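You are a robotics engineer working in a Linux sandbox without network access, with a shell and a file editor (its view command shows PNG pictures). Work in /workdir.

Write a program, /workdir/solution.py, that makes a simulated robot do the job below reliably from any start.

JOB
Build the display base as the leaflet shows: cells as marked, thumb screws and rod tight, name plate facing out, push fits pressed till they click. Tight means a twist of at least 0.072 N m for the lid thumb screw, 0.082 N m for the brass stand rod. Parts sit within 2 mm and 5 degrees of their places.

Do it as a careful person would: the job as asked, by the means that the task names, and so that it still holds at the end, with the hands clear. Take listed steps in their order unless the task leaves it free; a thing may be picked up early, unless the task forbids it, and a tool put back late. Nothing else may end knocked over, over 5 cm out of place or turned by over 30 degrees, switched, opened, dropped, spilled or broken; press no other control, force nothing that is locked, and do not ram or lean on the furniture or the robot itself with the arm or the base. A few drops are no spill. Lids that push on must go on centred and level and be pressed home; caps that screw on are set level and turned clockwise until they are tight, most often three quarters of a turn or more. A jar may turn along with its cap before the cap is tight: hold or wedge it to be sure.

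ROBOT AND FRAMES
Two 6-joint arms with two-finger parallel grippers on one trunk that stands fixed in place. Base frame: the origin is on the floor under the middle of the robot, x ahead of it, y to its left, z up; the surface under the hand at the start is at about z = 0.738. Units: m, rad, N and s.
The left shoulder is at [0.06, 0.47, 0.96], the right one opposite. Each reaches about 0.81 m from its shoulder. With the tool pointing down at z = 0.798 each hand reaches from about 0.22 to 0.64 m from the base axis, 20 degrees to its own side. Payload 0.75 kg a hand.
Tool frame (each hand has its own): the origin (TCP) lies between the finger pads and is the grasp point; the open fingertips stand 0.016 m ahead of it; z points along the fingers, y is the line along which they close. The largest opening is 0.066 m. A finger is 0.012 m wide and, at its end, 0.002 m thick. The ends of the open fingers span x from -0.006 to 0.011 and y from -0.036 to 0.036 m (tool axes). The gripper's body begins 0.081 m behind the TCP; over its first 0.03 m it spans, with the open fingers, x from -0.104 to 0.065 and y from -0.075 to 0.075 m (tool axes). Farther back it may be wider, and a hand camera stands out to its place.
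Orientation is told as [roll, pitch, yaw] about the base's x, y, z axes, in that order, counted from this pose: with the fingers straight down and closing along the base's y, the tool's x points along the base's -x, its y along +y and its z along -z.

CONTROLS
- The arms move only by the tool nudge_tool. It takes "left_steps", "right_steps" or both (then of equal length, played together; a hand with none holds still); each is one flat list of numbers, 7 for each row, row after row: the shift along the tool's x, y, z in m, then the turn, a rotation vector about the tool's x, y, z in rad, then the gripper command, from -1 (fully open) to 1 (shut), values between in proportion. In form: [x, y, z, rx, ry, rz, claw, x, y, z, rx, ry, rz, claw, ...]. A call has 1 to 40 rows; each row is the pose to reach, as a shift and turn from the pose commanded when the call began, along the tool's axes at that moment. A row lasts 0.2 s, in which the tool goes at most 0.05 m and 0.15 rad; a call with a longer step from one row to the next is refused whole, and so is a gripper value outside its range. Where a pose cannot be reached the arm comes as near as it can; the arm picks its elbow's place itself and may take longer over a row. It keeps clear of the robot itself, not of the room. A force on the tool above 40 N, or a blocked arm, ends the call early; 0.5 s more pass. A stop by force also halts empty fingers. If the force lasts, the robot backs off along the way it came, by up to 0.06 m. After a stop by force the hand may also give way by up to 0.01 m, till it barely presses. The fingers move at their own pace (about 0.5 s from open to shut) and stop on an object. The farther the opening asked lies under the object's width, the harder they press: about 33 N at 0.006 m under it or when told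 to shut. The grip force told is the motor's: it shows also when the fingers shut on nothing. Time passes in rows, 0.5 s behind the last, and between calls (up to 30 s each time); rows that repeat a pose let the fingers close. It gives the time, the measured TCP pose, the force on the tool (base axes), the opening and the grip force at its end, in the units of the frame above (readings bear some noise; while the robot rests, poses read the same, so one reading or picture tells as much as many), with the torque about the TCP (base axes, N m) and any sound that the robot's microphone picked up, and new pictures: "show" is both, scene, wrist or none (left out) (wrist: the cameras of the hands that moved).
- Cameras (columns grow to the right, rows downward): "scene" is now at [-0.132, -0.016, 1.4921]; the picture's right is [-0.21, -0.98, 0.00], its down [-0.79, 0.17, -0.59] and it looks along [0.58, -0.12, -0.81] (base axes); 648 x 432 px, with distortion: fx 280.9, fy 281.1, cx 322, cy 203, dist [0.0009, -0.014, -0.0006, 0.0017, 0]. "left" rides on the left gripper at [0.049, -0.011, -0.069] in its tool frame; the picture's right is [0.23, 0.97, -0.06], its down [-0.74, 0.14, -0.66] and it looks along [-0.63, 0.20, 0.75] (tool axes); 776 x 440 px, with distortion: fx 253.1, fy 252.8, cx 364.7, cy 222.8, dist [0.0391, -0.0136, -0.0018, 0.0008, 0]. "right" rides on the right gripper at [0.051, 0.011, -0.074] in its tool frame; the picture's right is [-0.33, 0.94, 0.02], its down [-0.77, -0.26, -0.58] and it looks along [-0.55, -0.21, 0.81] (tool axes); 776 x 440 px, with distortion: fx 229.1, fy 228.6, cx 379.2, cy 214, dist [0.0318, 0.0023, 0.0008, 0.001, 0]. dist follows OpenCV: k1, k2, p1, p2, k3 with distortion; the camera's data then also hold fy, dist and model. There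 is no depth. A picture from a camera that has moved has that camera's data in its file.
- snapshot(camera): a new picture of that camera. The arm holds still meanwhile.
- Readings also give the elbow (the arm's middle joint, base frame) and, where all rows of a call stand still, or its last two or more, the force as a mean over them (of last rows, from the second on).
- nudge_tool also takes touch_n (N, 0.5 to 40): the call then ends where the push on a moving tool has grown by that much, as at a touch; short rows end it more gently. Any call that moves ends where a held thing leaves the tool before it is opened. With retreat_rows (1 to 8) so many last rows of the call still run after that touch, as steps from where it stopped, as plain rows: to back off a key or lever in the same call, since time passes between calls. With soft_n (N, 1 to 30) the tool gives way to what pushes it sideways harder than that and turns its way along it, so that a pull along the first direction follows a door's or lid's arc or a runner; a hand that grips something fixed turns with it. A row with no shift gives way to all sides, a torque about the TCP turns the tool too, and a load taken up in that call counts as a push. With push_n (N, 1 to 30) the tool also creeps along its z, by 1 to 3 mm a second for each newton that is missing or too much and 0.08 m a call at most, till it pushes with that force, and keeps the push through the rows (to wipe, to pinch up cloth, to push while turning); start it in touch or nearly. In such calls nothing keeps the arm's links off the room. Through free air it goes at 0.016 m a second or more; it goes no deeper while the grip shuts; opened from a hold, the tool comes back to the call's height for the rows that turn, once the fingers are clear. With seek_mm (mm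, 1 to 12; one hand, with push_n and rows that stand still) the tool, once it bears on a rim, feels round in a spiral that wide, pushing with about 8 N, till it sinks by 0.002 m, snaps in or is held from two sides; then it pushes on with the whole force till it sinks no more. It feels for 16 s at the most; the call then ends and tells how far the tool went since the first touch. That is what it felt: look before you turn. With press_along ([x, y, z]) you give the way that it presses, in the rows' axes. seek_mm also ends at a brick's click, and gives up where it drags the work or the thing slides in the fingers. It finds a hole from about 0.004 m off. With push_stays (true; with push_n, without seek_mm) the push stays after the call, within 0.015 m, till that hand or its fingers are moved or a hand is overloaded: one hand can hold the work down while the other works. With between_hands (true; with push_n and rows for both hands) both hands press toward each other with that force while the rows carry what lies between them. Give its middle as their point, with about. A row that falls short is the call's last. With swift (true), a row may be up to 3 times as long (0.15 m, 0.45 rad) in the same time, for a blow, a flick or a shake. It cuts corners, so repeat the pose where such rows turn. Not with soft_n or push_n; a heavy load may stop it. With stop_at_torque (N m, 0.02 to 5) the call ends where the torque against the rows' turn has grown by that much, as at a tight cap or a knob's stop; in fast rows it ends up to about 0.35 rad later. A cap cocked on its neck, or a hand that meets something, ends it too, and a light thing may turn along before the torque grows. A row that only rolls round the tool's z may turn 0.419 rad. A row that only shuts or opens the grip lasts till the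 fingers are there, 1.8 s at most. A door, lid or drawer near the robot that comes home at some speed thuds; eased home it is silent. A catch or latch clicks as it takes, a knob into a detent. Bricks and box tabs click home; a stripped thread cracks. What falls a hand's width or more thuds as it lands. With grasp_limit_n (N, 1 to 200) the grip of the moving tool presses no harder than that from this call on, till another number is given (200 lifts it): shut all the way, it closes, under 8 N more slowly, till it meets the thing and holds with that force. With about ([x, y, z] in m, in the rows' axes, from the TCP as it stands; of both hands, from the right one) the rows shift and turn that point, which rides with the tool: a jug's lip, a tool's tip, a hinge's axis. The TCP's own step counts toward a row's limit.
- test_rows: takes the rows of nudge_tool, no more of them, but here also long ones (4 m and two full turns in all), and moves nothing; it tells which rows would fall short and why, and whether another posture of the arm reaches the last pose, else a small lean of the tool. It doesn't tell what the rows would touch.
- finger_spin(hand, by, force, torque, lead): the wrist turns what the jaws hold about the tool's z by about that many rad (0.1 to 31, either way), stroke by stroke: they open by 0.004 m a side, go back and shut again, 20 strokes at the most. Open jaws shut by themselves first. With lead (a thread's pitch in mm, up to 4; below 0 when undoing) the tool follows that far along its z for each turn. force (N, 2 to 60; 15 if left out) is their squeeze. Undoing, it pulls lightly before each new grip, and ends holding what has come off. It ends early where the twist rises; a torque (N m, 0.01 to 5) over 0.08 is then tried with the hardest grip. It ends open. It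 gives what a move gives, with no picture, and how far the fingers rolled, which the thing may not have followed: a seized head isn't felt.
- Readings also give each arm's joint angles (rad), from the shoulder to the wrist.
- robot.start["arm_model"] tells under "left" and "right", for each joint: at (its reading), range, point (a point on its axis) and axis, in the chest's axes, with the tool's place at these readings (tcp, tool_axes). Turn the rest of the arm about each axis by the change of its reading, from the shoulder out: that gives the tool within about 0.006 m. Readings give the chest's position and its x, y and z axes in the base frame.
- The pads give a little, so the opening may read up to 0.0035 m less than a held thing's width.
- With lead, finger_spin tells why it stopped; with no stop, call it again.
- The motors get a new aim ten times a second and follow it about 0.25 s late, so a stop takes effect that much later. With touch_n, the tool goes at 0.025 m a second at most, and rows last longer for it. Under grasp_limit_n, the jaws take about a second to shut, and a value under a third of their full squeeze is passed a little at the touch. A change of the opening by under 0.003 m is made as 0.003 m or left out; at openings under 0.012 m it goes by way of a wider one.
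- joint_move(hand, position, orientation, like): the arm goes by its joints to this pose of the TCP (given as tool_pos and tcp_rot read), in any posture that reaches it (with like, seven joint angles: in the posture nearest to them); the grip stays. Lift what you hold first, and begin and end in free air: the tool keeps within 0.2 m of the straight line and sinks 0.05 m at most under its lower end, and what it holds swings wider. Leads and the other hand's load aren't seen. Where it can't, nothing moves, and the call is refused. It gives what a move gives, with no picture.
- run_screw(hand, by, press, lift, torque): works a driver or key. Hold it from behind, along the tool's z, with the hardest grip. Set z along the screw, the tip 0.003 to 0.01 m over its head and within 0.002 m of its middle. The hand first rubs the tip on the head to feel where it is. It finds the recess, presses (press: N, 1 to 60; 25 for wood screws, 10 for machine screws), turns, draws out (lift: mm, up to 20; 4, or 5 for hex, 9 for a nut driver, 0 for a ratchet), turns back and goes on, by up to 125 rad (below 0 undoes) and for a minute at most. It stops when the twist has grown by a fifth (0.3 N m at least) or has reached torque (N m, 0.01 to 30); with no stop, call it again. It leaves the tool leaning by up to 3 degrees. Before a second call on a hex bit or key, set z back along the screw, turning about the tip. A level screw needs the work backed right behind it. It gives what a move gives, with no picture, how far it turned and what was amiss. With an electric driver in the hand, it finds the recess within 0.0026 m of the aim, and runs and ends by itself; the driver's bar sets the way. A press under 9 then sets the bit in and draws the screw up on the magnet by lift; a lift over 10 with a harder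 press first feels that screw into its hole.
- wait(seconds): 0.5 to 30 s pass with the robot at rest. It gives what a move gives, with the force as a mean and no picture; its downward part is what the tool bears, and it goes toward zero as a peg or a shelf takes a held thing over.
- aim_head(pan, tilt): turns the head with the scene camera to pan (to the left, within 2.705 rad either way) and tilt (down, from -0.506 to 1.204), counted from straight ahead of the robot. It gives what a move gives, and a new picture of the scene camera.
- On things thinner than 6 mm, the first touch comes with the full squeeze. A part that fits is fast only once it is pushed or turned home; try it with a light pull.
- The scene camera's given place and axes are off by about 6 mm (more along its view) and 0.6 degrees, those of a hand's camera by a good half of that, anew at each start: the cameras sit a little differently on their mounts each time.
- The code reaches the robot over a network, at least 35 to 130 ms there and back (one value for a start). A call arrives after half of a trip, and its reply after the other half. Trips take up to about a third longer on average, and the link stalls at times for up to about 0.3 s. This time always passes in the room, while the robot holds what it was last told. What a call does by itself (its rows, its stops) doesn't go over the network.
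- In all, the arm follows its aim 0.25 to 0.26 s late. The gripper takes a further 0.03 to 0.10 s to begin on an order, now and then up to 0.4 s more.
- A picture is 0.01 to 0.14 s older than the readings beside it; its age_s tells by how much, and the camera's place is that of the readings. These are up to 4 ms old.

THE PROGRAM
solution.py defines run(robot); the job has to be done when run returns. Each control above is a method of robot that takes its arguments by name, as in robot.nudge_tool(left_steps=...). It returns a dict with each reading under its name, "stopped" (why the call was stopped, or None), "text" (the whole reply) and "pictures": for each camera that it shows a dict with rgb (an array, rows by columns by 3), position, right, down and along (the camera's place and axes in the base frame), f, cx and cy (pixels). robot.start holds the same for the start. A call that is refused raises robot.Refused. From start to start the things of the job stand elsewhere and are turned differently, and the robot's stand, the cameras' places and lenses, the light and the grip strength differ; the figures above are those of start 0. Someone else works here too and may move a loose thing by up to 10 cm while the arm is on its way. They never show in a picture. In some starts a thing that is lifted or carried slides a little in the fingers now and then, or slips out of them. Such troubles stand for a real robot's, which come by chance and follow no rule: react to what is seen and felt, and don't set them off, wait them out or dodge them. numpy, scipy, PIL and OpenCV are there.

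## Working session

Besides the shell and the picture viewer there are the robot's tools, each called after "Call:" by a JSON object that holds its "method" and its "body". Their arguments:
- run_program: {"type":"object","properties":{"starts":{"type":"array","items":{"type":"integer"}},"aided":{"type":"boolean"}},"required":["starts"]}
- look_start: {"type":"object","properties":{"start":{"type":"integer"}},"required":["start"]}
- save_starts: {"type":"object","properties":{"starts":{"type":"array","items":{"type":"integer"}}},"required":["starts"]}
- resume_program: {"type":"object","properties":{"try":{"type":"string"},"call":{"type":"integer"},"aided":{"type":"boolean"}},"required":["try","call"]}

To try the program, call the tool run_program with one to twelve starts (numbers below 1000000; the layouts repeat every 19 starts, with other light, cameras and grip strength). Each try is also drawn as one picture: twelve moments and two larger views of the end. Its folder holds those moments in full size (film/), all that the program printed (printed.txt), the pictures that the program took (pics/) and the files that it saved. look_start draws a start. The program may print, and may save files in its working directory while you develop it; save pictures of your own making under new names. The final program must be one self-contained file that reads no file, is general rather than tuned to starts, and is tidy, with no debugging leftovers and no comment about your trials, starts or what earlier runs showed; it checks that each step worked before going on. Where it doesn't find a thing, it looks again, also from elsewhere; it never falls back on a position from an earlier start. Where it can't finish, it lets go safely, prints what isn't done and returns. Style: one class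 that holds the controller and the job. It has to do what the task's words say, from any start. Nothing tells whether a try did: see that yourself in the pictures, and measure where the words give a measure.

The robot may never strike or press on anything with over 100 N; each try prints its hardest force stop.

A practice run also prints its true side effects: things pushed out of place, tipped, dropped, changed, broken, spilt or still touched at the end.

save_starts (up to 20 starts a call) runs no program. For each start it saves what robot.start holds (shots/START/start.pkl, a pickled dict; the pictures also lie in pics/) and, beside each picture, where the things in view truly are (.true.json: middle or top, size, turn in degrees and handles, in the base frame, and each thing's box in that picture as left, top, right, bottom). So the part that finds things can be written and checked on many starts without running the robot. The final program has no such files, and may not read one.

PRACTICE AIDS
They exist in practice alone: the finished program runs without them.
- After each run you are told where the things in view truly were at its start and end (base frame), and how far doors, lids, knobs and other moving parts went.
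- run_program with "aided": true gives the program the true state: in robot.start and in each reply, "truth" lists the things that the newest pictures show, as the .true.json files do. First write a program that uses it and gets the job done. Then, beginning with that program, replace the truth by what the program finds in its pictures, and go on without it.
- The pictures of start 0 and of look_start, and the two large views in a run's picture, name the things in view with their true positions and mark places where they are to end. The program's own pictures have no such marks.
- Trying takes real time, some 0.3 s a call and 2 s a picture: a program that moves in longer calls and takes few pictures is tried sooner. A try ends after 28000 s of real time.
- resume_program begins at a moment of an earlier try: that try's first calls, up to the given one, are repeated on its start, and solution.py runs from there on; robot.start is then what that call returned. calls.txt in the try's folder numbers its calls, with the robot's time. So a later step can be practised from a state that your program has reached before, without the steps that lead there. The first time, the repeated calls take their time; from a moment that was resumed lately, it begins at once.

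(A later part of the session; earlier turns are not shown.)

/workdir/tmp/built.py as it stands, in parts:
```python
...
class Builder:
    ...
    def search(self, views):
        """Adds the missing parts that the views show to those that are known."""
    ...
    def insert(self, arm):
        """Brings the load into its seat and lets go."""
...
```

```bash
cd /workdir && cat src/e_find.py src/o_plan.py dev/devrun.py
```

```text
# ---------------------------------------------------------------- finding things

def plan_view(view, xs, ys, z, pitch):
    """The picture as a map of the level z: the places of its cells, their pixels and their colours."""
    x, y = np.meshgrid(np.arange(*xs, pitch), np.arange(*ys, pitch))
    places = np.stack([x, y, np.full_like(x, z)], -1)
    pixels = project(view, places)
    return places, pixels, between_pixels(view.rgb, pixels)


def moved_view(view, T):
    return Record(**{**vars(view), "pose": T @ view.pose})


def find_kit(view):
    """Finds the bright oblong mat with the box from the head: the kit's pose, its scale and the share of edges met."""
    level, scale, pitch = 0.747, 0.96, 4 * MM
    size = np.array([800, 300]) * scale * MM / pitch
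    guesses = []
    for yaw in np.arange(-130, -49, 2) * DEG:
        places, _, rgb = plan_view(moved_view(view, pose(rz(-yaw))), (-0.9, 0.9), (0, 0.9), level, pitch)
        red = rgb[..., 0]
        inner, edge, outer = (cv2.boxFilter(red, -1, tuple((size + ring).astype(int) | 1), normalize=False)
                              for ring in (-14, 0, 14))
        score = (edge - inner) / (size.prod() - (size - 14).prod()) - (outer - edge) / ((size + 14).prod() - size.prod())
        score *= (abs(places[..., 0]) < 0.45) & (abs(places[..., 1] - 0.5) < 0.22)
        guesses.append((score.max(), yaw, places.reshape(-1, 3)[score.argmax()]))
    _, yaw, middle = max(guesses, key=lambda guess: guess[0])
    kit = pose(rz(yaw)) @ pose(p=middle + (0, 20 * MM, 0))
    models = solid(box_shapes(), scale), solid(mat_shapes(), scale)
    eye = view.pose[:3, 3]
    for rough in (1, 0.4):
        doubt = np.c_[spread((10, 6, 0), (0.4, 0.4, 1.5), kit), np.r_[0.025 * (kit[:3, 3] - eye), 0, 0, 0]]
        result = fit([view], [(model, kit) for model in models], [], kit[:3, 3], rough * doubt, 3)
        kit = result.move @ kit
    stretch = (eye[2] - level) / (eye[2] - kit[2, 3])
    return pose(rz(math.atan2(kit[1, 0], kit[0, 0])), eye + stretch * (kit[:3, 3] - eye)), scale * stretch, result.share


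def find_leaflet(view):
    """The leaflet that leans back behind the mat, as a list of obstacles."""
    places, _, rgb = plan_view(view, (-0.4, 0.36), (-0.1, 0.42), TABLE_LEVEL * MM, 4 * MM)
    red = rgb[..., 0]
    bright = (red > 0.7 * np.median(red[places[..., 1] < 0.1])) & (places[..., 1] > 0.145)
    bright = ndimage.binary_opening(ndimage.binary_closing(bright, np.ones((1, 25))), np.ones((2, 15)))
    if not bright.any():
        return []
    low, high = places[bright].min(0), places[bright].max(0)
    board = solid([block("white", (low[0] / MM - 20, high[0] / MM + 20), (0, 60), (0, 330))], 1)
    return [(board, pose(rx(-33 * DEG), (0, low[1], low[2])))]


def ground(things, places):
    """The height of the things' top under each place."""
    sky = np.array([0, 0, 8.0])
    rays = unit(places.reshape(-1, 3) - sky)
    depth = cast(things, sky, rays)[0]
    return np.maximum(sky[2] + depth * rays[:, 2], TABLE_LEVEL * MM).reshape(places.shape[:-1])


def expect(view, things):
    """Notes in a view which stuff each pixel would show with only these things there, and how it would look."""
    rows, columns = view.valid.shape
    view.grid = np.stack(np.meshgrid(np.arange(0.0, columns, 2), np.arange(0.0, rows, 2)), -1)
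    hits = cast([*things, *view.cover], view.pose[:3, 3], rays_through(view, view.grid.reshape(-1, 2)))
    view.depth, view.stuff = (a.reshape(view.grid.shape[:2]) for a in hits[:2])
    view.depth[ndimage.binary_dilation(view.stuff == STUFF["finger"], iterations=5) | ~view.valid[::2, ::2]] = 0
    view.tints = TINTS.astype(np.float32)
    for name, affected in (("mat", slice(None)), ("table", STUFF["table"])):
        sample = view.log[::2, ::2][(view.stuff == STUFF[name]) & (view.depth > 0) & (view.depth < 0.45)]
        if len(sample) > 200:
            view.tints[affected] += np.median(sample, 0) - view.tints[STUFF[name]]


def expect_too(view, model, T):
    """Adds one more thing to what a view is expected to show."""
    frame = project(view, apply(T, model.frame))
    near = ((view.grid >= frame.min(0)) & (view.grid <= frame.max(0))).all(-1)
    depth, stuff = cast([(model, T)], view.pose[:3, 3], rays_through(view, view.grid[near]))[:2]
    view.stuff[near] = np.where(depth < view.depth[near], stuff, view.stuff[near])
    view.depth[near] = np.minimum(depth, view.depth[near])


def likeness(view, colours, stuff):
    """The log likelihood that log colours belong to a stuff."""
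    red, green, blue = np.moveaxis(np.maximum(colours, colours[..., 1:2] - 1.1) - view.tints[stuff], -1, 0)
    odd = (np.stack([green, red - green, blue - green], -1) / VARIETY[stuff]) ** 2
    return -4 * np.log1p(odd.sum(-1) / 5) - np.log(VARIETY[stuff]).sum(-1)


def evidence(view, pixels, stuffs):
    """How much (-1 to 1) pixels speak for the likeliest of some stuffs rather than for what is expected there."""
    colours = at_pixels(view.log, pixels)
    best = np.max([likeness(view, colours, stuff) for stuff in stuffs], 0)
    rival = np.maximum(likeness(view, colours, at_pixels(view.stuff, pixels / 2)), 0)
    return np.tanh((best - rival) / 3)


def in_sight(view, points, pixels):
    return at_pixels(view.depth, pixels / 2) > norm(points - view.pose[:3, 3]) - 4 * MM


def colour_match(views, model, T):
    """How much (-1 to 1) the pictures' colours speak for a part at the pose T."""
    marks = [np.zeros(3)]
    for view in views:
        frame = project(view, apply(T, model.frame))
        pixels = np.stack(np.meshgrid(*np.linspace(frame.min(0), frame.max(0), 26).T), -1).reshape(-1, 2)
        depth, stuff = cast([(model, T)], view.pose[:3, 3], rays_through(view, pixels))[:2]
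        shown = (depth < at_pixels(view.depth, pixels / 2) + 2 * MM) & (stuff != STUFF["unknown"])
        marks.append(evidence(view, pixels[shown], [stuff[shown]]))
    return np.concatenate(marks).mean()


def coloured_spots(views, kind, model, things):
    """The places just above the known things at which all pictures show a part's main colour."""
    pitch, size = 3 * MM, np.sort(model.high - model.low)
    x, y = np.meshgrid(np.arange(-0.53, 0.53, pitch), np.arange(-0.23, 0.26, pitch))
    floor = np.stack([x, y, np.minimum(ground(things, np.stack([x, y, 0 * x], -1)), 0.04)], -1)
    floor[..., 2] = ndimage.grey_opening(floor[..., 2], 13)
    points = floor + np.array(MAIN_COLOURS[kind][1])[:, None, None, None] * MM * UP
    total, count = np.zeros((2, *points.shape[:-1]), np.float32)
    for view in views:
        close = norm(floor[..., :2] - view.pose[:2, 3]) < 1.3 * view.pose[2, 3]
        pixels = project(view, points[:, close])
        seen = in_sight(view, points[:, close], pixels)
        total[:, close] += seen * at_pixels(view.marks, pixels / 2)
        count[:, close] += seen
    sure = np.maximum(total / (count + 0.4), 0).max(0)
    too_wide = ndimage.uniform_filter(sure, int((2 * size[1] + 0.02) / pitch)) > 0.45
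    sure *= ~ndimage.maximum_filter(too_wide, int((2 * size[1] + 0.05) / pitch))
    blobs = ndimage.gaussian_filter(sure, 0.22 * size[1] / pitch) - ndimage.gaussian_filter(sure, size[1] / pitch)
    peaks = (blobs == ndimage.maximum_filter(blobs, 9)) & (blobs > 0.02)
    return floor[peaks][np.argsort(-blobs[peaks])[:10]]


def rough_pose(views, poses, model, body, spot, slack):
    """The pose near a spot in which points of a part cover the most pixels of their colour; slack lets it rise and lean."""
    random = np.random.default_rng(int(10 * slack))
    extent = norm(np.ptp(apply(poses[0], model.frame), axis=0)[:2])
    sizes = np.array([0.17 * extent, 0.17 * extent, 5 * MM * slack, 5 * DEG * slack, 5 * DEG * slack, 15 * DEG])
    poses = np.array(poses) @ pose(p=model.middle)
    guesses = np.c_[random.normal(size=(1200, 6)), random.integers(len(poses), size=1200)]
    for jitter, keep in ((0.6, 25), (0.35, 12), (0.2, 8), (0.1, 5), (0, 1)):
        T = poses[guesses[:, 6].astype(int)]
        T[:, :3, :3] = Rotation.from_rotvec(guesses[:, 3:6] * sizes[3:]).as_matrix() @ T[:, :3, :3]
        T[:, :3, 3] += spot + guesses[:, :3] * sizes[:3]
        points = (body - model.middle) @ T[:, :3, :3].transpose(0, 2, 1) + T[:, None, :3, 3]
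        score = sum(at_pixels(view.marks, project(view, points) / 2).mean(1) for view in views) / len(views)
        best = np.argsort(0.004 * (guesses[:, 2:5] ** 2).sum(1) - score)[:keep]
        guesses = np.r_[guesses[best], guesses[random.choice(best, 300)] + random.normal(size=(300, 7)) * np.r_[[jitter] * 6, 0]]
    return T[best[0]] @ pose(p=-model.middle), score[best[0]]


def merit(views, kind, model, things, T, share):
    """Scores a pose of a loose part by its edges, its colours and whether it rests on something; about 1 is sure."""
    gap = 0 if kind == "rod" else gap_between([(model, T)], things, 0.01)
    return share + 0.5 * min(colour_match(views, model, T), 0.55) - 0.06 * max(abs(gap) / MM - 1.2, 0)


def part_at(views, kind, model, things, spot):
    """The best pose for a part near a spot, with its score."""
    body = np.concatenate([wire_frame(shape) for shape in PART_SHAPES[kind] if shape.stuff in MAIN_COLOURS[kind][0]])
    body = (body.mean(0) + (body - body.mean(0)) * np.random.default_rng(0).uniform(0.7, 1, (len(body), 1))) * model.unit
    body = np.random.default_rng(0).permutation(body)[:70]
    best = Record(score=0.0, pose=None)
    for slack, (number, face) in itertools.product((0.2, 1.0, 0.7), enumerate(FACES[kind])):
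        guess, hint = rough_pose(views, rest_poses(kind, model, face, 24), model, body, spot, slack)
        middle = apply(guess, model.middle)
        doubt = spread((2.5, 2.5, 3.5 * slack), (6 * slack, 6 * slack, 5))
        for yaw in () if hint < -0.2 else (0,) if SYMMETRY[kind] > 1 and abs(face[2, 2]) > 0.99 else (0, math.pi):
            T = pose(turn(yaw * guess[:3, :3] @ face[2]), middle) @ pose(p=-middle) @ guess
            for rough in (1, 0.4):
                result = fit(views, [(model, T)], things, middle, rough * doubt, 2.5, swell=swell_of(model))
                T = result.move @ T
                if result.share < 0.35:
                    break
            else:
                score = merit(views, kind, model, things, T, result.share) - 0.1 * bool(number)
                if score > best.score + 0.02:
                    best = Record(score=score, pose=T)
        if best.score > 1.08 or (slack == 1 and number == len(FACES[kind]) - 1 and best.score < 0.3):
            break
    return best


def find_parts(views, kind, model, things, wanted):
    """Up to so many loose parts of one kind among the things that the views expect, the surest first."""
    for view in views:
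        view.marks = evidence(view, view.grid, [STUFF[name] for name in MAIN_COLOURS[kind][0]]) * (view.depth > 0)
        if kind == "plate":
            view.marks = (view.marks + 2 * ndimage.maximum_filter(view.marks, 3)) / 3
    chosen = []
    for spot in coloured_spots(views, kind, model, things):
        above = spot + MAIN_COLOURS[kind][1][-1] * MM * UP
        near = sorted((view for view in views if in_sight(view, above, project(view, above))),
                      key=lambda view: norm(view.pose[:3, 3] - spot))[:7]
        find = near and part_at(near, kind, model, things, spot)
        if find and find.score:
            rivals = [other for other in chosen if gap_between([(model, find.pose)], [(model, other.pose)], MM) < -1.2 * MM
                      or norm(apply(find.pose, model.middle) - apply(other.pose, model.middle)) < 0.01]
            if all(find.score > other.score for other in rivals):
                chosen = [other for other in chosen if not any(other is rival for rival in rivals)] + [find]
        if sum(find.score > 1 for find in chosen) >= wanted:
            break
    return sorted(chosen, key=lambda find: -find.score)


SURVEY_SPOTS = ((60, -20), (20, 100), (30, -120), (190, -110), (330, -110), (420, -20), (320, 80), (170, 90), (80, 0))


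    # ------------------------------------------------------------ choosing grasps

    def grasps(self, grips):
        """All ways to take a part by some of GRIPS, each with the tool's turn in the part's frame."""
        return [Record(R=rz(angle * DEG) @ ry(pitch * DEG) @ POINTING_DOWN, point=np.array(point) * self.scale * MM,
                       width=width * self.scale * MM, depths=np.array(depths) * MM, pitch=pitch, cost=0.1 * rank + 2 * (max(depths) < 0))
                for rank, (point, angles, width, depths) in enumerate(grips)
                for angle in angles for pitch in np.arange(-135, 136, 7.5)]

    def grasp_pose(self, grasp, P, depth):
        """The pose of the tool that grips a part lying at P."""
        return P @ pose(grasp.R, grasp.point) @ pose(p=depth * UP - TIP)

    def strain(self, q, T):
        """How awkward a posture is."""
        tilt = math.acos(np.clip(-T[2, 2], -1, 1))
        return (tilt ** 2 + 0.3 * tilt + 3 * max(0.75 - q[2], 0) + 3 * max(0.5 - q[4], 0)
                + 2 * max(abs(q[5]) - 2.7, 0) + 0.02 * abs(q[5]))

    def station(self, part, P, final=False):
        """How each arm can hold a part at P, as {(hand, grasp): [(cost, part pose)]}, leaving obstacles for later."""
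        fold, ways = SYMMETRY[part.kind], {}
        poses = [P @ pose(rz(2 * math.pi * k / fold)) for k in range(fold)]
        grasps = self.grasps(GRIPS[part.kind] + ([] if final else SPARE_GRIPS.get(part.kind, [])))
        low, high, blind = BLIND_PITCHES.get(part.kind, (0, 0, 0))
        for (number, grasp), S in itertools.product(enumerate(grasps), poses):
            _, slant, rise = S[2, :3] @ grasp.R
            if rise < 0.05 and abs(slant) < 0.55:
                T = self.grasp_pose(grasp, S, grasp.depths[0])
                for arm in self.arms.values():
                    q = self.joints(arm, T)
                    if q is not None and q[2] > 0.5 and abs(q[5]) < 2.95:
                        cost = (self.strain(q, T) + 4 * slant ** 2) * (1 if final else 0.6)
                        ways.setdefault((arm.hand, number), []).append((cost + final * blind * (low < grasp.pitch < high), S))
        tippy = [(other.model, other.pose) for other in self.loose("plate") + self.loose("rod")
                 if other is not part and abs(other.pose[2, 2]) > 0.7]
        return Record(grasps=grasps, margin=(2.5 if final else 4) * MM, obstacles=self.scenery(part) + self.furniture, tippy=tippy,
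                      ways={key: sorted(way, key=lambda option: option[0]) for key, way in ways.items()}, checked={})

    def clear_way(self, station, key, grasp, depth):
        """The cheapest way of a station for one arm and grasp in which the hand has room: (cost, part pose, opening) or None."""
        if (key, depth) not in station.checked:
            arm, best = self.arms[key[0]], None
            for (cost, S), (margin, extra) in itertools.product(station.ways[key], ((station.margin, 0), (1.75 * MM, 0.6))):
                T, opening = self.grasp_pose(grasp, S, depth), max(grasp.width + 2 * margin, 0 if extra else 13 * MM)
< truncated 52 characters > best[0] else self.room(T, opening, station.obstacles, grasp.width)
                if room > 0.3 * MM:
                    berth = min(gap_between(hand_at(shifted(T, rise * UP), opening), station.tippy, 7 * MM) for rise in (0, 0.012))
                    cost += extra + 0.35 * max(2 - room / MM, 0) + 0.05 * (7 - berth / MM) ** 2
                    if (not best or cost < best[0]) and self.line(arm, T, shifted(T, 0.055 * UP)):
                        best = (cost, S, opening)
            station.checked[key, depth] = best
        return station.checked[key, depth]

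    def room(self, T, width, obstacles, shut=None):
        """The gap left round the hand at T, as it shuts to a width and on its way up; its body needs more than its fingers."""
        gap = 3 * MM
        for rise, opening in ((0, width), (0.012, width), (0.035, width), *([(0, shut)] if shut else [])):
            *fingers, body = hand_at(shifted(T, rise * UP), opening)
            gap = min(gap_between([body], obstacles, gap + 4 * MM) - 4 * MM, gap_between(fingers, obstacles, gap))
            if gap < 0:
                break
        return gap

    def link(self, part, start, end):
        """The best single grasp that takes a part from one station to another, or None."""
        grasps, own, best = start.grasps, [(part.model, np.eye(4))], None
        keys = sorted((start.ways[key][0][0] + end.ways[key][0][0] + grasps[key[1]].cost, key)
                      for key in start.ways if key in end.ways)
        for least, key in keys:
            grasp = grasps[key[1]]
            for rank, depth in enumerate(grasp.depths):
                if best and least + 0.15 * rank + 0.05 >= best.cost:
                    break
                *fingers, body = hand_at(self.grasp_pose(grasp, np.eye(4), depth), grasp.width + 8 * MM)
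                if gap_between(fingers, own, MM) < 0.6 * MM or gap_between([body], own, 5 * MM) < 4 * MM:
                    continue
                pick = self.clear_way(start, key, grasp, depth)
                place = pick and self.clear_way(end, key, grasp, depth)
                if place and (not best or pick[0] + place[0] + grasp.cost + 0.15 * rank < best.cost):
                    best = Record(cost=pick[0] + place[0] + grasp.cost + 0.15 * rank, arm=self.arms[key[0]], grasp=grasp,
                                  depth=depth, start=pick[1], end=place[1], opening=pick[2], release=place[2])
        return best

    def free_spots(self, part):
        """Places on the mat with room to put a part down, those within easy reach of both arms first."""
        shoulders = np.array([apply(inv(self.kit), SHOULDER[hand])[:2] for hand in HANDS])
        size = norm(part.model.high - part.model.low) / 2
        x, y = np.meshgrid(np.arange(-0.36, 0.37, 0.015), np.arange(-0.135, 0.1, 0.015))
        spots = np.c_[x.ravel(), y.ravel(), np.full(x.size, MM)]
        room = np.minimum(0.4 * self.scale - abs(spots[:, 0]), 0.15 * self.scale - abs(spots[:, 1] + 0.02)) + 0.01
        spots = apply(self.mat.pose, spots)
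        for model, T in self.scenery(part):
            points = apply(T, model.frame)
            points = points[points[:, 2] > MM, :2][::2]
            room = np.minimum(room, norm(spots[:, None, :2] - points).min(1, initial=1))
        cost = norm(spots[:, None, :2] - shoulders).max(1) + 4 * np.maximum(size + 0.03 - room, 0)
        chosen = []
        for spot in spots[np.argsort(cost)][room[np.argsort(cost)] > size + 0.005]:
            if len(chosen) < 5 and all(norm(spot - other) > 0.06 for other in chosen):
                chosen.append(spot * (1, 1, 0))
        return chosen

    def route(self, part, goal):
        """The next carry toward a goal: straight there, or else to a spot from which one or two more carries will do."""
        start, end = self.station(part, part.pose), self.station(part, goal, final=True)
        routes, stops = [[self.link(part, start, end)]], []

        def cost(links):
            return sum(link.cost for link in links) + (0.7 + part.relays) * (len(links) - 1) if all(links) else math.inf

        for face, spot in itertools.product(FACES[part.kind][part.kind in THREADS:], self.free_spots(part)):
            if min(map(cost, routes)) < (math.inf if stops else 1.7):
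                break
            for rest in rest_poses(part.kind, part.model, face, 8):
                stop = self.station(part, shifted(rest, spot))
                stop.there = self.link(part, start, stop)
                stops.append(stop)
                routes.append([stop.there, stop.there and self.link(part, stop, end)])
        for first, second in itertools.product(sorted(stops, key=lambda stop: cost([stop.there])), stops):
            if first.there and not any(map(all, routes)) and (last := self.link(part, second, end)):
                routes.append([first.there, self.link(part, first, second), last])
        best = min(routes, key=cost)
        if all(best):
            best[0].cost, best[0].final = cost(best), len(best) == 1
            return best[0]
        return None
from hooks import *
m=module(os.path.abspath('built.py'));globals().update({k:v for k,v in vars(m).items() if k[0]!='_'})
U=np.array([1e3,1e3,1e3,57.3,57.3,57.3]);np.set_printoptions(precision=1)
sys.path.insert(0,'/workdir');from mont import mont
CROPS=[];T0=time.time()
def slim(views): return [Record(**{**{k:x for k,x in vars(v).items() if k not in('grid','depth','stuff','marks')},'rgb':v.rgb.round().astype(np.uint8),'log':None,'arm':v.arm.hand}) for v in views]
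def crop(v,c,half,things=(),others=(),size=300,gamma=1,label=''):
    u=project(v,c);h=half*v.f[0]/apply(inv(v.pose),c)[2];k=size/(2*h);R=-np.eye(2)
    A=np.c_[k*R,size/2-k*R@u]
    im=cv2.warpAffine(v.rgb[...,::-1].astype(np.float32),A,(size,size),flags=cv2.INTER_CUBIC)
    im=(255*(im.clip(0,255)/255)**gamma).astype(np.uint8)
    for th,col in zip((things,others),((0,255,0),(255,255,0))):
      if th:
        for p in visible_edges(v,th,others if th is things else things,max(1.2,8/k)).pixel@A[:,:2].T+A[:,2]: cv2.circle(im,tuple(int(round(x*8)) for x in p),4,col,-1,cv2.LINE_AA,3)
    cv2.putText(im,label,(3,13),0,.45,(0,255,255),1)
    return im
def dump(im,name):
    os.makedirs('crops',exist_ok=True);cv2.imwrite(f'crops/{len(CROPS):03d}_{name}.jpg',im);CROPS.append(name)
NAME={'lid':'base lid','plate':'name plate','cell':'battery cell','board':'dimmer board','flasher':'flasher module','screw':'lid thumb screw','cap':'dimmer cap','lamp':'uplight lamp','rod':'brass stand rod','mount':'hull mount'}
class Dev(Builder):
    def L(s,*a): log(f'[{s.robot.n}]',*[round(float(x),2) if isinstance(x,float) else x for x in a])
    def twist(s,arm,*a):
        r=super().twist(arm,*a);p=s.in_work;s.L('NOTE',float((p.pose-s.goal(p.step))[2,3]*1e3),'%.3f'%r,'tip z %.1f'%(apply(s.tool(arm),TIP)[2]*1e3),s.tr(p));return r
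    def recognise(s,view,part):
        P=part.pose;M=pose(p=part.model.middle);super().recognise(view,part);d=step_between(P@M,part.pose@M)*U
        if norm(d[:3])>3: s.L('MOVED',part.kind,d)
    def tr(s,part):
        T=[t for t in getattr(s.robot,'seen',[]) if 'centre' in t];box=[t for t in T if t['name']=='display base box'];T=[t for t in T if t['name']==NAME[part.kind]]
        if not(T and box): return ''
        box=box[0];t=min(T,key=lambda t:norm(np.array(t['centre'])-apply(s.kit@part.pose,part.model.middle)));K=pose(rz(box['yaw']*DEG),(*box['centre'][:2],box['foot_top_z'][0]))
        return f"TRUE {apply(inv(K),t['centre'])*1e3} yaw {t['yaw']} tilt {t['tilt']} box {box['centre'][:2]} {box['yaw']}"
    def st(s,n,arm):
        p=arm.load
        if p and p.plan.final: s.L('>>',n,step_between(s.goal(p.plan.step)@p.plan.twin,s.tool(arm)@p.in_hand)*U,'w %.1f'%(arm.width*1e3),'F',arm.wrench[:3],'FAST'*p.fast)
        else: s.L('>>',n,apply(s.tool(arm),TIP)*1e3,'w %.1f'%(arm.width*1e3),'F',arm.wrench[:3])
    def follow(s,arm,path,**kw):
        q0=arm.q
        try: super().follow(arm,path,**kw)
        finally:
            with open('joints.pkl','ab') as f: pickle.dump(dict(n=s.robot.n,hand=arm.hand,q0=q0,before=[q0,*path][-2],goal=path[-1],q=arm.q,aim=arm.aim,rows=len(path),free=kw.get('free',True),astray=arm.astray,load=arm.load and arm.load.kind,wrench=arm.wrench),f)
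            s.L('follow',arm.hand[0],len(path),'to',s.tool(arm)[:3,3]*1e3,'miss',step_between(s.tool(arm,path[-1]),s.tool(arm))*U,'F',arm.wrench[:3])
    def bear(s,arm,path,forces,*a,**kw):
        try: super().bear(arm,path,forces,*a,**kw)
        finally: s.st(sys._getframe(1).f_code.co_name+' %.0f'%-np.array(forces)[-1][2],arm)
    def lower(s,arm,*a): s.st('above',arm);super().lower(arm,*a);s.st('lowered',arm)
    def grip(s,arm,w): super().grip(arm,w);s.L('grip %.1f -> %.1f'%(w*1e3,arm.width*1e3),s.robot.last[arm.hand+'_grip_force'])
    def pick(s,part,plan):
        s.L('PICK',part.kind,plan.arm.hand,'cost',float(plan.cost),plan.final,plan.grasp.point*1e3,float(plan.depth*1e3),'tilt',[round(math.asin(s.grasp_pose(plan.grasp,S,0)[2,0])/DEG) for S in (plan.start,plan.end)],'at',part.pose[:3,3]*1e3);r=super().pick(part,plan);r or s.L('REPLAN');return r
    def insert(s,arm): save(s);super().insert(arm)
    def seated(s,views,part):
        r=super().seated(views,part);G=s.goal(part.step);s.L('SEATED',r,step_between(G,part.pose)[:3]*1e3,'tilt %.1f'%(math.acos(min(1,G[:3,2]@part.pose[:3,2]))/DEG),s.tr(part));return r
    def say(s,e): s.L('SETBACK',e,'<'.join(f.name for f in traceback.extract_tb(e.__traceback__)[::-1] if 'built' in f.filename))
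    def poke(s,part): s.L('POKE',part.kind);return super().poke(part)
    def swing(s,part):
        save(s);a,arc=super().swing(part);s.L('SWING',a.hand,len(arc)*5,'tilt',round(math.asin(arc[0][2,0])/DEG),'z',round(arc[0][2,3]*1e3));return a,arc
    def place(s,step):
        s.L('=====',[x is step for x in s.steps].index(True),step.kind,'t %.0f'%(time.time()-T0),'sim %.0f'%s.robot.last['clock']);save(s);super().place(step)
    def search(s,views):
        if not views: return
        n=len(s.parts);pickle.dump(slim(views),open(f'views_{s.robot.n}.pkl','wb'));save(s,f's{s.robot.n}');super().search(views);s.L('SEARCH',len(views),[(p.kind,*(apply(p.pose,p.model.middle)*1e3).round().astype(int).tolist()) for p in s.parts[n:]])
    def look(s,arm):
        v=super().look(arm);os.makedirs('v',exist_ok=True);cv2.imwrite(f'v/{s.robot.n:04d}.jpg',v.rgb[...,::-1].round().astype(np.uint8),[1,97,cv2.IMWRITE_JPEG_SAMPLING_FACTOR,cv2.IMWRITE_JPEG_SAMPLING_FACTOR_444])
        pickle.dump(dict(view={**vars(v),'rgb':None,'log':None,'valid':np.packbits(v.valid),'arm':arm.hand,'cover':None},scale=s.scale,things=[(t.kind,v.tool@t.in_hand if t is arm.load else t.pose,t is arm.load,bool(getattr(t,'step',0))) for t in (s.mat,s.box,*s.parts)]),open(f'v/{s.robot.n:04d}.pkl','wb'));return v
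    def calibrate(s,arm,view):
        A=s.tool(arm);g=super().calibrate(arm,view);s.L('calib',g,step_between(A,s.tool(arm))*U,'scale %.4f'%s.scale);return g
    def refit(s,views,thing,*a):
        T,share=super().refit(views,thing,*a);M=pose(p=thing.model.middle);d=step_between(thing.pose@M,T@M);held=thing is views[0].arm.load
        if held: R=views[0].tool[:3,:3].T;d=np.r_[R@d[:3],R@d[3:]]
        s.L('held' if held else 'fit',thing.kind,'%.2f'%share,s._res.count,d*U,'crop',len(CROPS))
        dump(crop(views[0],(T@M)[:3,3],max(.028,.6*norm(thing.model.high-thing.model.low)),[(thing.model,T)],s.scenery(thing),340,.8,f'{len(CROPS)} [{s.robot.n}] {thing.kind} {share:.2f}'),thing.kind)
        return T,share
    def track(s,view,group,*a):
        P=group[0].pose;A=view.tool;r=super().track(view,group,*a);s.L('observe',group[0].kind,'%.2f'%r.share,r.count,(step_between(P,group[0].pose)*U)[[0,1,5]],(step_between(A,view.tool)*U)[2:5]);return r
    def find_again(s,*a): P=s.box.pose;r=super().find_again(*a);s.L('AGAIN',r,(step_between(P,s.box.pose)*U)[[0,1,5]]);return r
    def entered(s,arm):
        r=super().entered(arm);p=arm.load;s.L('ENTERED',r,step_between(s.goal(p.plan.step)@p.plan.twin,s.tool(arm)@p.in_hand)*U,s.tr(p));return r
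    def match(s,*a): s._res=super().match(*a);return s._res
    def listen(s,reply):
        x=[l for l in reply.get('text','').splitlines() if l[:5] not in ('left_','left ','right','chest','clock','head ','taken','stops') and 'pic' not in l.lower()]
        if x and hasattr(s,'kit'): s.L('TEXT',' | '.join(x)[:300])
        return super().listen(reply)
    def read_marks(s,views):
        super().read_marks(views);s.L('MARKS',[round(x.place[0,2]) for x in s.steps[:3]])
    def lettering(s,*a):
        r=super().lettering(*a);s.L('LETTERS',a[-1],'%.3f %.3f'%tuple(r));return r
    def send(s,arm,*a,**k):
        try: super().send(arm,*a,**k)
        finally:
            with open('sends.pkl','ab') as f: pickle.dump(dict(n=s.robot.n,hand=arm.hand,q=arm.q,aim=arm.aim,wrench=arm.wrench,astray=arm.astray,by=[sys._getframe(i).f_code.co_name for i in (1,3)]),f)
    def read_plate(s,plate): super().read_plate(plate);s.L('PLATE text faces',-plate.pose[:3,1],'up',plate.pose[:3,2])
    def route(s,part,goal):
        t=time.process_time();r=super().route(part,goal)
        if not r or time.process_time()-t>5: s.L('ROUTE',part.kind,bool(r),'cpu %.0f'%(time.process_time()-t))
        if not r: save(s,f'r{s.robot.n}')
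        return r
def resume(robot,run,n):
    global T0;T0=time.time()
    b=restore(Dev,robot,f'/workdir/runs/{run}/state_{n}.pkl',int(str(n).lstrip('rs')))
    bp,mp=b.box.pose,b.mat.pose;b.set_scale(b.scale);b.box.pose,b.mat.pose=bp,mp
    for old in b.steps:
        new=min((x for x in STEPS if x.kind==old.kind),key=lambda x:norm(x.place[:2,3]-old.place[:2,3]));old.place=new.place
    for p in b.parts: p.model=solid(PART_SHAPES[p.kind],b.scale);p.relays=getattr(p,"relays",0)
    return b
START=int(os.getcwd().split('start')[-1]) if 'start' in os.getcwd() else 0
def go(b,f=None,skip=(),patience=3,limit=5400):
    m.PATIENCE=patience;failed=[]
    try:
        if not b.parts: b.take_stock()
        b.steps=[x for x in b.steps if x.kind not in skip]
        if f: f()
        while not f and b.undone() and time.time()-T0<limit:
            try: b.build()
            except Exception: log(traceback.format_exc()[-900:]);failed.append('CRASH')
            if b.undone():
                x,p=b.undone()[0];failed.append(x.kind);b.L('GIVE UP',x.kind);b.free_hands()
                if p: p.fast=True
                else: b.steps=[y for y in b.steps if y is not x and y.support!=x.kind and not (x.kind=='lid' and y.kind in('cap','mount'))]
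        if not f: b.withdraw()
    except Exception: log(traceback.format_exc()[-900:]);failed.append('CRASH')
    save(b);print('calls',b.robot.n,'real %.0f'%(time.time()-T0),'wall %.0f'%b.robot.wall,'cpu %.0f'%time.process_time(),'failed',failed,'undone',[x.kind for x,_ in b.undone()],'setbacks',open('log.txt').read().count('SETBACK'))
```

```bash
cd /workdir && cat dev/kind.sh dev/short.py dev/ed.py; ls runs | tail -12; python dev/short.py 036_start35 lamp F | cut -c1-170 | head -120
```

```text
#!/bin/bash
# kind.sh RUN kind [include-regex]
awk -v k=$2 '/=====/{on=($4==k)} on' /workdir/runs/$1/log.txt | grep -v "TEXT stops so" | grep "${3:->>\|TEXT\|SEATED\|PICK\|SETBACK}" | sed 's/  */ /g;s/\[ /[/g;s/ \]/]/g;s/\. / /g;s/\.\]/]/g;s/-0\([] ]\)/0\1/g' | cut -c1-${4:-130}
"""short.py RUN kind [regex]: one line per pick/poke with compact offsets"""
import sys,re
run,kind=sys.argv[1:3];on=False;out=''
for l in open(f'/workdir/runs/{run}/log.txt'):
    l=re.sub(r' +',' ',l).replace('[ ','[').replace(' ]',']').replace('. ',' ').replace('.]',']').strip();w=l.split()
    if len(w)<2: continue
    if w[1]=='=====': on=w[3]==kind;continue
    if not on: continue
    if w[1]=='>>' and w[2] not in('above','press','twist'):
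        v=re.search(r'\[(\S+) (\S+) ([^ \]]+)',l[7:]);f=re.search(r'F \[(.*?)\]',l).group(1).split()
        out+=' %s(%s,%s,%s)'%({'press_home':w[3],'rub':'r','lowered':'L'}.get(w[2],w[2]),*v.groups())+('F%.0f/%.0f'%(float(f[2]),(float(f[0])**2+float(f[1])**2)**.5) if len(sys.argv)>3 else '')
    elif w[1]=='PICK': out+='\n'+w[0]+' PICK '+w[3][0]+' '+w[6]+' '+re.search(r'tilt \[.*?\]',l).group(0)
    elif w[1]=='POKE': out+='\n  '+w[0]+' POKE'
    elif w[1] in('BEFORE','AFTER','SEATED'):
        m=re.search(r'TRUE \[(.*?)\].*tilt (\d+)',l);out+=' <%s%s>'%(w[2] if w[1]=='SEATED' else '',' z%s t%s'%(m.group(1).split()[2],m.group(2)) if m else '')
    elif w[1]=='TEXT' and 'heard' in l: out+=' '+re.search(r'heard: (\w+)',l).group(1).upper()
    elif w[1] in('SETBACK','GIVE','REPLAN'): out+=' !!'+re.sub(r'stopped in row.*?hand\):','',' '.join(w[1:]))[:70]
print('==',run,out)
def sub(f,a,b):
    import glob;f,=glob.glob('/workdir/src/'+f+'*.py') if len(f)<3 else [f]
    t=open(f).read();assert t.count(a)==1,(f,a,t.count(a));open(f,'w').write(t.replace(a,b))
def between(f,a,b,new):
    """replaces from the start of a up to the start of b"""
    import glob;f,=glob.glob('/workdir/src/'+f+'*.py') if len(f)<3 else [f]
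    t=open(f).read();assert t.count(a)==1,(f,a,t.count(a));i=t.index(a);j=t.index(b,i+1) if b else len(t);open(f,'w').write(t[:i]+new+t[j:])
035_start30
035_start32
035_start33
035_start34
036_start21
036_start24
036_start25
036_start31
036_start35
036_start36
036_start37
036_start38
== 036_start35 
[507] PICK r True tilt [-14, -15] L(-0.9,0.6,6.3)F6/6 r(-0.8,0.5,5.3)F7/6 6(-0.8,0.7,4.4)F13/6 9(-0.7,0.7,3.4)F16/9 12(-0.6,0.7,3.1)F16/0 15(0.4,-0.1,0.5)F19/5 16(0.4,-0.
  [535] POKE 6(-47.7,26.5,53)F11/2 9(-46.9,25.5,52.7)F14/0 12(-46.4,25,52.3)F20/3 15(-46.4,25.1,52.2)F25/6 18(-46.4,25,52.2)F25/2 21(-46.4,25,52.2)F26/3 24(-46.3,25,52.2)
  [557] POKE 6(-49.1,25.4,52.8)F15/8 9(-48.6,25.3,52.5)F16/6 12(-47.8,25.1,52.2)F17/6 15(-47.7,25.3,52.1)F23/1 18(-47.7,25.3,52)F25/7 21(-47.7,25.3,52)F28/11 24(-47.7,25.
  [579] POKE 6(-45.5,27.1,53)F11/2 7(-45.5,27.3,53)F13/9 10(-45.5,26.7,52.7)F14/0 13(-45.6,26.7,52.8)F17/1 16(-45.7,26.9,52.6)F23/9 19(-45.7,27,52.6)F27/12 22(-45.5,26.8,
[603] PICK r True tilt [-15, -15] !!SETBACK the right arm fell short halted<follow<travel<insert<place<bui !!GIVE UP lamp
```

```bash
cd /workdir && for s in 35 24 31 36 21 25 37 38; do python dev/short.py 036_start$s lamp | cut -c1-620; done
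```

```text
== 036_start35 
[507] PICK r True tilt [-14, -15] L(-0.9,0.6,6.3) r(-0.8,0.5,5.3) 6(-0.8,0.7,4.4) 9(-0.7,0.7,3.4) 12(-0.6,0.7,3.1) 15(0.4,-0.1,0.5) 16(0.4,-0.1,0.4) 19(0.6,-0.7,-2.1) 20(0.7,-1,-2.8) <True z47 t7>
  [535] POKE 6(-47.7,26.5,53) 9(-46.9,25.5,52.7) 12(-46.4,25,52.3) 15(-46.4,25.1,52.2) 18(-46.4,25,52.2) 21(-46.4,25,52.2) 24(-46.3,25,52.2) 27(-46.2,25,52.2) 30(-46.2,24.7,52.7) !!SETBACK the right arm was  the force on the tool passed its limit at 4 <True z47 t9>
  [557] POKE 6(-49.1,25.4,52.8) 9(-48.6,25.3,52.5) 12(-47.8,25.1,52.2) 15(-47.7,25.3,52.1) 18(-47.7,25.3,52) 21(-47.7,25.3,52) 24(-47.7,25.4,51.9) 27(-47.7,25.3,51.9) 30(-47.6,25.1,51.9) !!SETBACK the lamp does not click poke<fasten<build <True z46 t9>
  [579] POKE 6(-45.5,27.1,53) 7(-45.5,27.3,53) 10(-45.5,26.7,52.7) 13(-45.6,26.7,52.8) 16(-45.7,26.9,52.6) 19(-45.7,27,52.6) 22(-45.5,26.8,52.6) 25(-45.4,26.8,52.4) 28(-45.5,26.8,52.4) !!SETBACK the lamp does not click poke<fasten<build
[603] PICK r True tilt [-15, -15] !!SETBACK the right arm fell short halted<follow<travel<insert<place<bui !!GIVE UP lamp
== 036_start24 
[488] PICK l True tilt [-15, -15] L(2.5,1.8,8) r(-0.4,-0.5,6.7) r(-0.1,-0.3,5.2) 6(0,-0.1,4.8) 9(0,0,4.8) 12(-0.1,-0.1,4.8) 15(-0,0,4.8) 18(-1.7,-1.1,-1.2) 19(-1.7,-1,-1.3) 22(-1.7,-0.9,-1.4) <True z47 t20>
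  [523] POKE 6(-59.5,19.1,55.1) 9(-64.3,20.7,51.2) 10(-64.3,20.8,51.2) 13(-64.3,20.8,51.2) 16(-64.3,21,51.2) 19(-64.3,21.2,51.1) 22(-64.4,21.1,51.1) 25(-64.5,21.2,50.9) 28(-64.8,20.3,51.5) !!SETBACK the left arm was  the force on the tool passed its limit at 43 !!SETBACK the left arm was  the held thing left the tool; the commanded  <False z47 t18>
[554] PICK l True tilt [-13, -30] L(-0.2,0.2,6.4) r(-1.2,-0.9,5.1) 6(-1.3,-0.7,4.9) 9(-1.3,-0.6,3.5) SNAP 10(-1.6,-0.6,0.4)
[576] PICK r True tilt [-8, -7] L(0,-0.6,6) 6(0,-0.8,4.5) 7(0.1,-0.8,4.2) 10(0.4,-0.9,1.4) 11(0.6,-1.2,0.1) 12(0.6,-1,-2.3) 13(0.5,-0.8,-2.5) 16(0.5,-0.8,-2.5) 19(0.4,-0.8,-2.5) 22(0.5,-0.8,-2.4) <True z46 t7>
  [612] POKE 6(35.4,27.2,52) 9(35.5,27.3,52) 12(36,26.6,51.6) 15(36,26.7,51.6) 18(36.1,26.7,51.6) 21(36.2,26.7,51.5) 24(36.2,26.6,51.6) 27(36.3,26.5,51.6) 30(36.3,26.7,51.5) !!SETBACK the lamp does not click poke<fasten<build <True z45 t8>
  [637] POKE 6(35.8,22.6,52) 9(36.9,23.8,50.8) 10(36.9,24,50.8) 13(36.9,24,50.7) 16(36.9,24,50.6) 19(36.9,23.9,50.7) 22(36.9,23.9,50.6) 25(37,23.8,50.6) 28(36.9,23.9,50.5) !!SETBACK the lamp does not click poke<fasten<build <True z44 t6>
  [661] POKE 6(38.4,26.8,49.9) 9(38.2,26.3,49.6) 12(38.4,26.2,49.6) 15(38.5,26.1,49.7) 18(38.6,26.1,49.7) 21(38.6,26.1,49.6) 24(38.7,26.2,49.6) 27(38.7,26.2,49.5) SNAP 30(39,26.5,48.9)
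== 036_start31 
[458] PICK r True tilt [-7, -7] L(-0.8,1.5,2.6) 6(-0.6,1.4,2.3) 9(-0.7,1.6,2.1) 12(0.8,0.2,-0.9) 13(1.2,-0.3,-4.3) <True z46 t3>
  [485] POKE 6(-50.1,24.9,52.5) 9(-49.9,24.7,52.5) 12(-49.7,24.6,52.3) 15(-48.5,23.5,51.5) 18(-48.4,23.6,51.4) 21(-48.4,23.6,51.3) 24(-48.3,23.5,51.3) SNAP 27(-49.4,24.3,48.8)
[501] PICK l False tilt [-21, -30]
[519] PICK r True tilt [0, 0] L(-0,0.6,4.5) 6(0.2,0.5,3.6) 9(0.3,0.6,0.9) SNAP 10(0.4,0.6,-1)
== 036_start36 
[441] PICK r True tilt [-1, 0] L(0.7,-0.5,6.4) r(0.7,-0.3,5.5) 6(0.8,-0.5,4.1) 7(0.7,-0.4,4) 10(0.6,-0.3,3.9) 13(0.5,-0.4,2.9) 16(1.3,-1,-3.4) <True z46 t9>
  [472] POKE 6(-31.8,-9.8,52.5) 9(-31.8,-9.8,52.4) 12(-31.9,-9.6,52.3) 15(-31.9,-9.6,52.2) SNAP 18(-31.5,-10,49.8)
[483] PICK r True tilt [0, 0] L(-0.7,1.5,4.8) 6(-0.8,1.6,4) 9(-0.7,1.4,1.8) 10(-0.7,1.4,0.7) SNAP 11(-0.8,1.3,-0.7)
== 036_start21 
[438] PICK r True tilt [-14, -15] L(0.2,0.1,5.2) 6(0.5,0.1,4.7) 9(0.4,0.3,3.7) 12(0.6,0.2,2.7) 13(1.2,-0.3,-0.9) 14(1.3,-0.7,-3.2) <True z46 t5>
  [469] POKE 6(-52.1,26.6,52.2) 9(-52.9,27.4,51.8) 12(-51.5,26.2,50.1) SNAP 13(-51.6,26.3,48.7)
[479] PICK r True tilt [0, 0] L(-0.3,0.4,6.4) r(-0.2,0.1,6.4) r(0.3,-0.3,6.2) 6(0.2,-0.2,5.9) 9(-0.1,0.1,4.7) 10(-0.4,0.3,3.4) 11(-0.4,0.3,3.3) 14(-0.2,0.1,0.6) 15(0.1,-0.4,-3.1) <True z46 t4>
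  [510] POKE 6(48.3,25.8,51.7) 9(48.2,26,51.5) 12(48.3,25.9,51.5) 15(48.3,25.9,51.3) SNAP 18(48.7,25.8,47.8)
== 036_start25 
[436] PICK r True tilt [0, 0] L(-0.1,0.2,6.2) 6(-0.2,0.1,5.4) 9(0.1,0.1,4.1) SNAP 10(0,0,1.2)
[459] PICK r True tilt [23, 22] L(-0.3,-0.1,6.5) r(-0.4,0.3,5.4) 6(-0.3,0.2,4.2) SNAP 7(-0.4,0.1,0.7)
== 036_start37 
[497] PICK r True tilt [-8, -7] L(0.3,0.1,5.9) 6(0.4,0.3,4.1) 7(0.5,0.2,3.8) 10(0.4,0.3,3.6) SNAP 13(0.2,-0,0.1)
[522] PICK r True tilt [0, 0] L(0.8,-0.5,6.3) r(0.9,-1,5.3) 6(0.9,-0.7,4.1) 7(0.5,-0.6,3.2) 10(0.5,-0.5,2.9) SNAP 13(0.4,-0.2,-0.1)
== 036_start38 
[492] PICK r True tilt [-15, -15] L(1,-0.4,6.1) 6(1.2,-0.4,4.2) 7(1,-0.1,3.9) 10(1,-0.3,2.7) SNAP 11(0.9,-0.3,-0.2)
[516] PICK r True tilt [-25, -30] L(-0.1,-0.8,7.1) r(0,-1.1,6.6) r(0.6,-1.3,6.1) 6(0.7,-0.7,5.4) 9(0.7,-0.8,4.9) 12(0.7,-0.8,3.6) 13(0.8,-0.8,1.9) 14(1,-1.8,-2.1) 15(1,-1.6,-2.6) 18(1,-1.4,-2.5) 21(1.2,-1.5,-2.4) <True z47 t3>
  [549] POKE 6(53.2,26.5,52.7) 9(53.3,26.5,52.8) SNAP 12(53.2,26.1,49.5)
```

```bash
cd /workdir && cat > dev/pokes.py <<'E'
import sys,re,glob,pickle,numpy as np
sys.path.insert(0,'dev')
for run in sorted(sum([glob.glob(f'runs/{r}_start*') for r in sys.argv[1:]],[])):
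    out=[];cur=None;kind=None;last=0;mode='g'
    for l in open(run+'/log.txt'):
        w=l.split()
        if len(w)<2: continue
        if w[1]=='=====': kind=w[3];mode='g';last=0
        elif w[1]=='POKE': kind=w[2];mode='P';last=0
        elif w[1]=='>>' and w[2]=='press_home': last=int(w[3])
        elif w[1]=='TEXT' and re.search('heard: (snap|click)',l): out.append(f'{kind[:4]}:{mode}{last+3}')
        elif w[1]=='SETBACK' and mode=='P': out.append(f'{kind[:4]}:FAIL{last}')
    print(run[5:],' '.join(out))
E
python dev/pokes.py 034 035 036
```

```text
034_start19 cell:P3 cell:P3 cell:g3 boar:g3 flas:g3 lamp:FAIL0 lamp:FAIL0 lamp:P3 lamp:P3 cap:P3
034_start20 lamp:FAIL0 lamp:FAIL0 lamp:FAIL0 lamp:g3 moun:P3
034_start22 lamp:P3 lamp:P3 moun:P3
034_start27 cell:g3 cell:P3 cell:P3 boar:g3 flas:g3 lamp:P3 lamp:P3 cap:P3 moun:P3
034_start29 lamp:FAIL0 lamp:P3 lamp:g3 moun:P3
034_start30 lamp:FAIL0 lamp:P3 lamp:FAIL0 moun:P3
034_start33 
034_start34 lamp:FAIL0 lamp:FAIL0 lamp:FAIL0 lamp:FAIL0 lamp:P3
035_start19 lamp:g11 lamp:g24
035_start20 lamp:g10 lamp:g12
035_start22 lamp:g13 lamp:g12
035_start28 
035_start30 lamp:FAIL28 lamp:FAIL34 lamp:FAIL31 lamp:FAIL30 lamp:P21
035_start32 lamp:g16 lamp:g12
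035_start33 lamp:g13 lamp:P12
035_start34 lamp:FAIL33 lamp:FAIL33 lamp:FAIL30 lamp:FAIL31 lamp:g13
036_start21 cell:g9 cell:P3 cell:P3 boar:g9 flas:g12 lamp:P15 lamp:P18 cap:g12 moun:P21
036_start24 cell:P9 cell:P12 cell:P3 boar:g15 flas:g16 lamp:FAIL28 lamp:FAIL28 lamp:g12 lamp:FAIL30 lamp:FAIL28 lamp:P30 cap:g9 moun:P21
036_start25 cell:g10 cell:g9 cell:P9 boar:g9 flas:g10 lamp:g12 lamp:g9 cap:g9 moun:P15
036_start31 cell:g12 cell:g9 cell:P12 boar:g18 flas:g12 lamp:P27 lamp:g12 cap:g12 moun:P21
036_start35 cell:P9 cell:P12 cell:P9 boar:g9 flas:g18 lamp:FAIL30 lamp:FAIL30 lamp:FAIL28
036_start36 cell:g3 cell:g9 cell:g3 boar:g12 flas:g18 lamp:P18 lamp:g13 cap:P15 moun:P12
036_start37 cell:P3 cell:P3 cell:g9 boar:g9 flas:g13 lamp:g13 lamp:g13 cap:g12 moun:P21
036_start38 cell:g10 cell:g9 cell:g9 boar:g12 flas:g15 lamp:g13 lamp:P12 cap:g12 moun:g12
```

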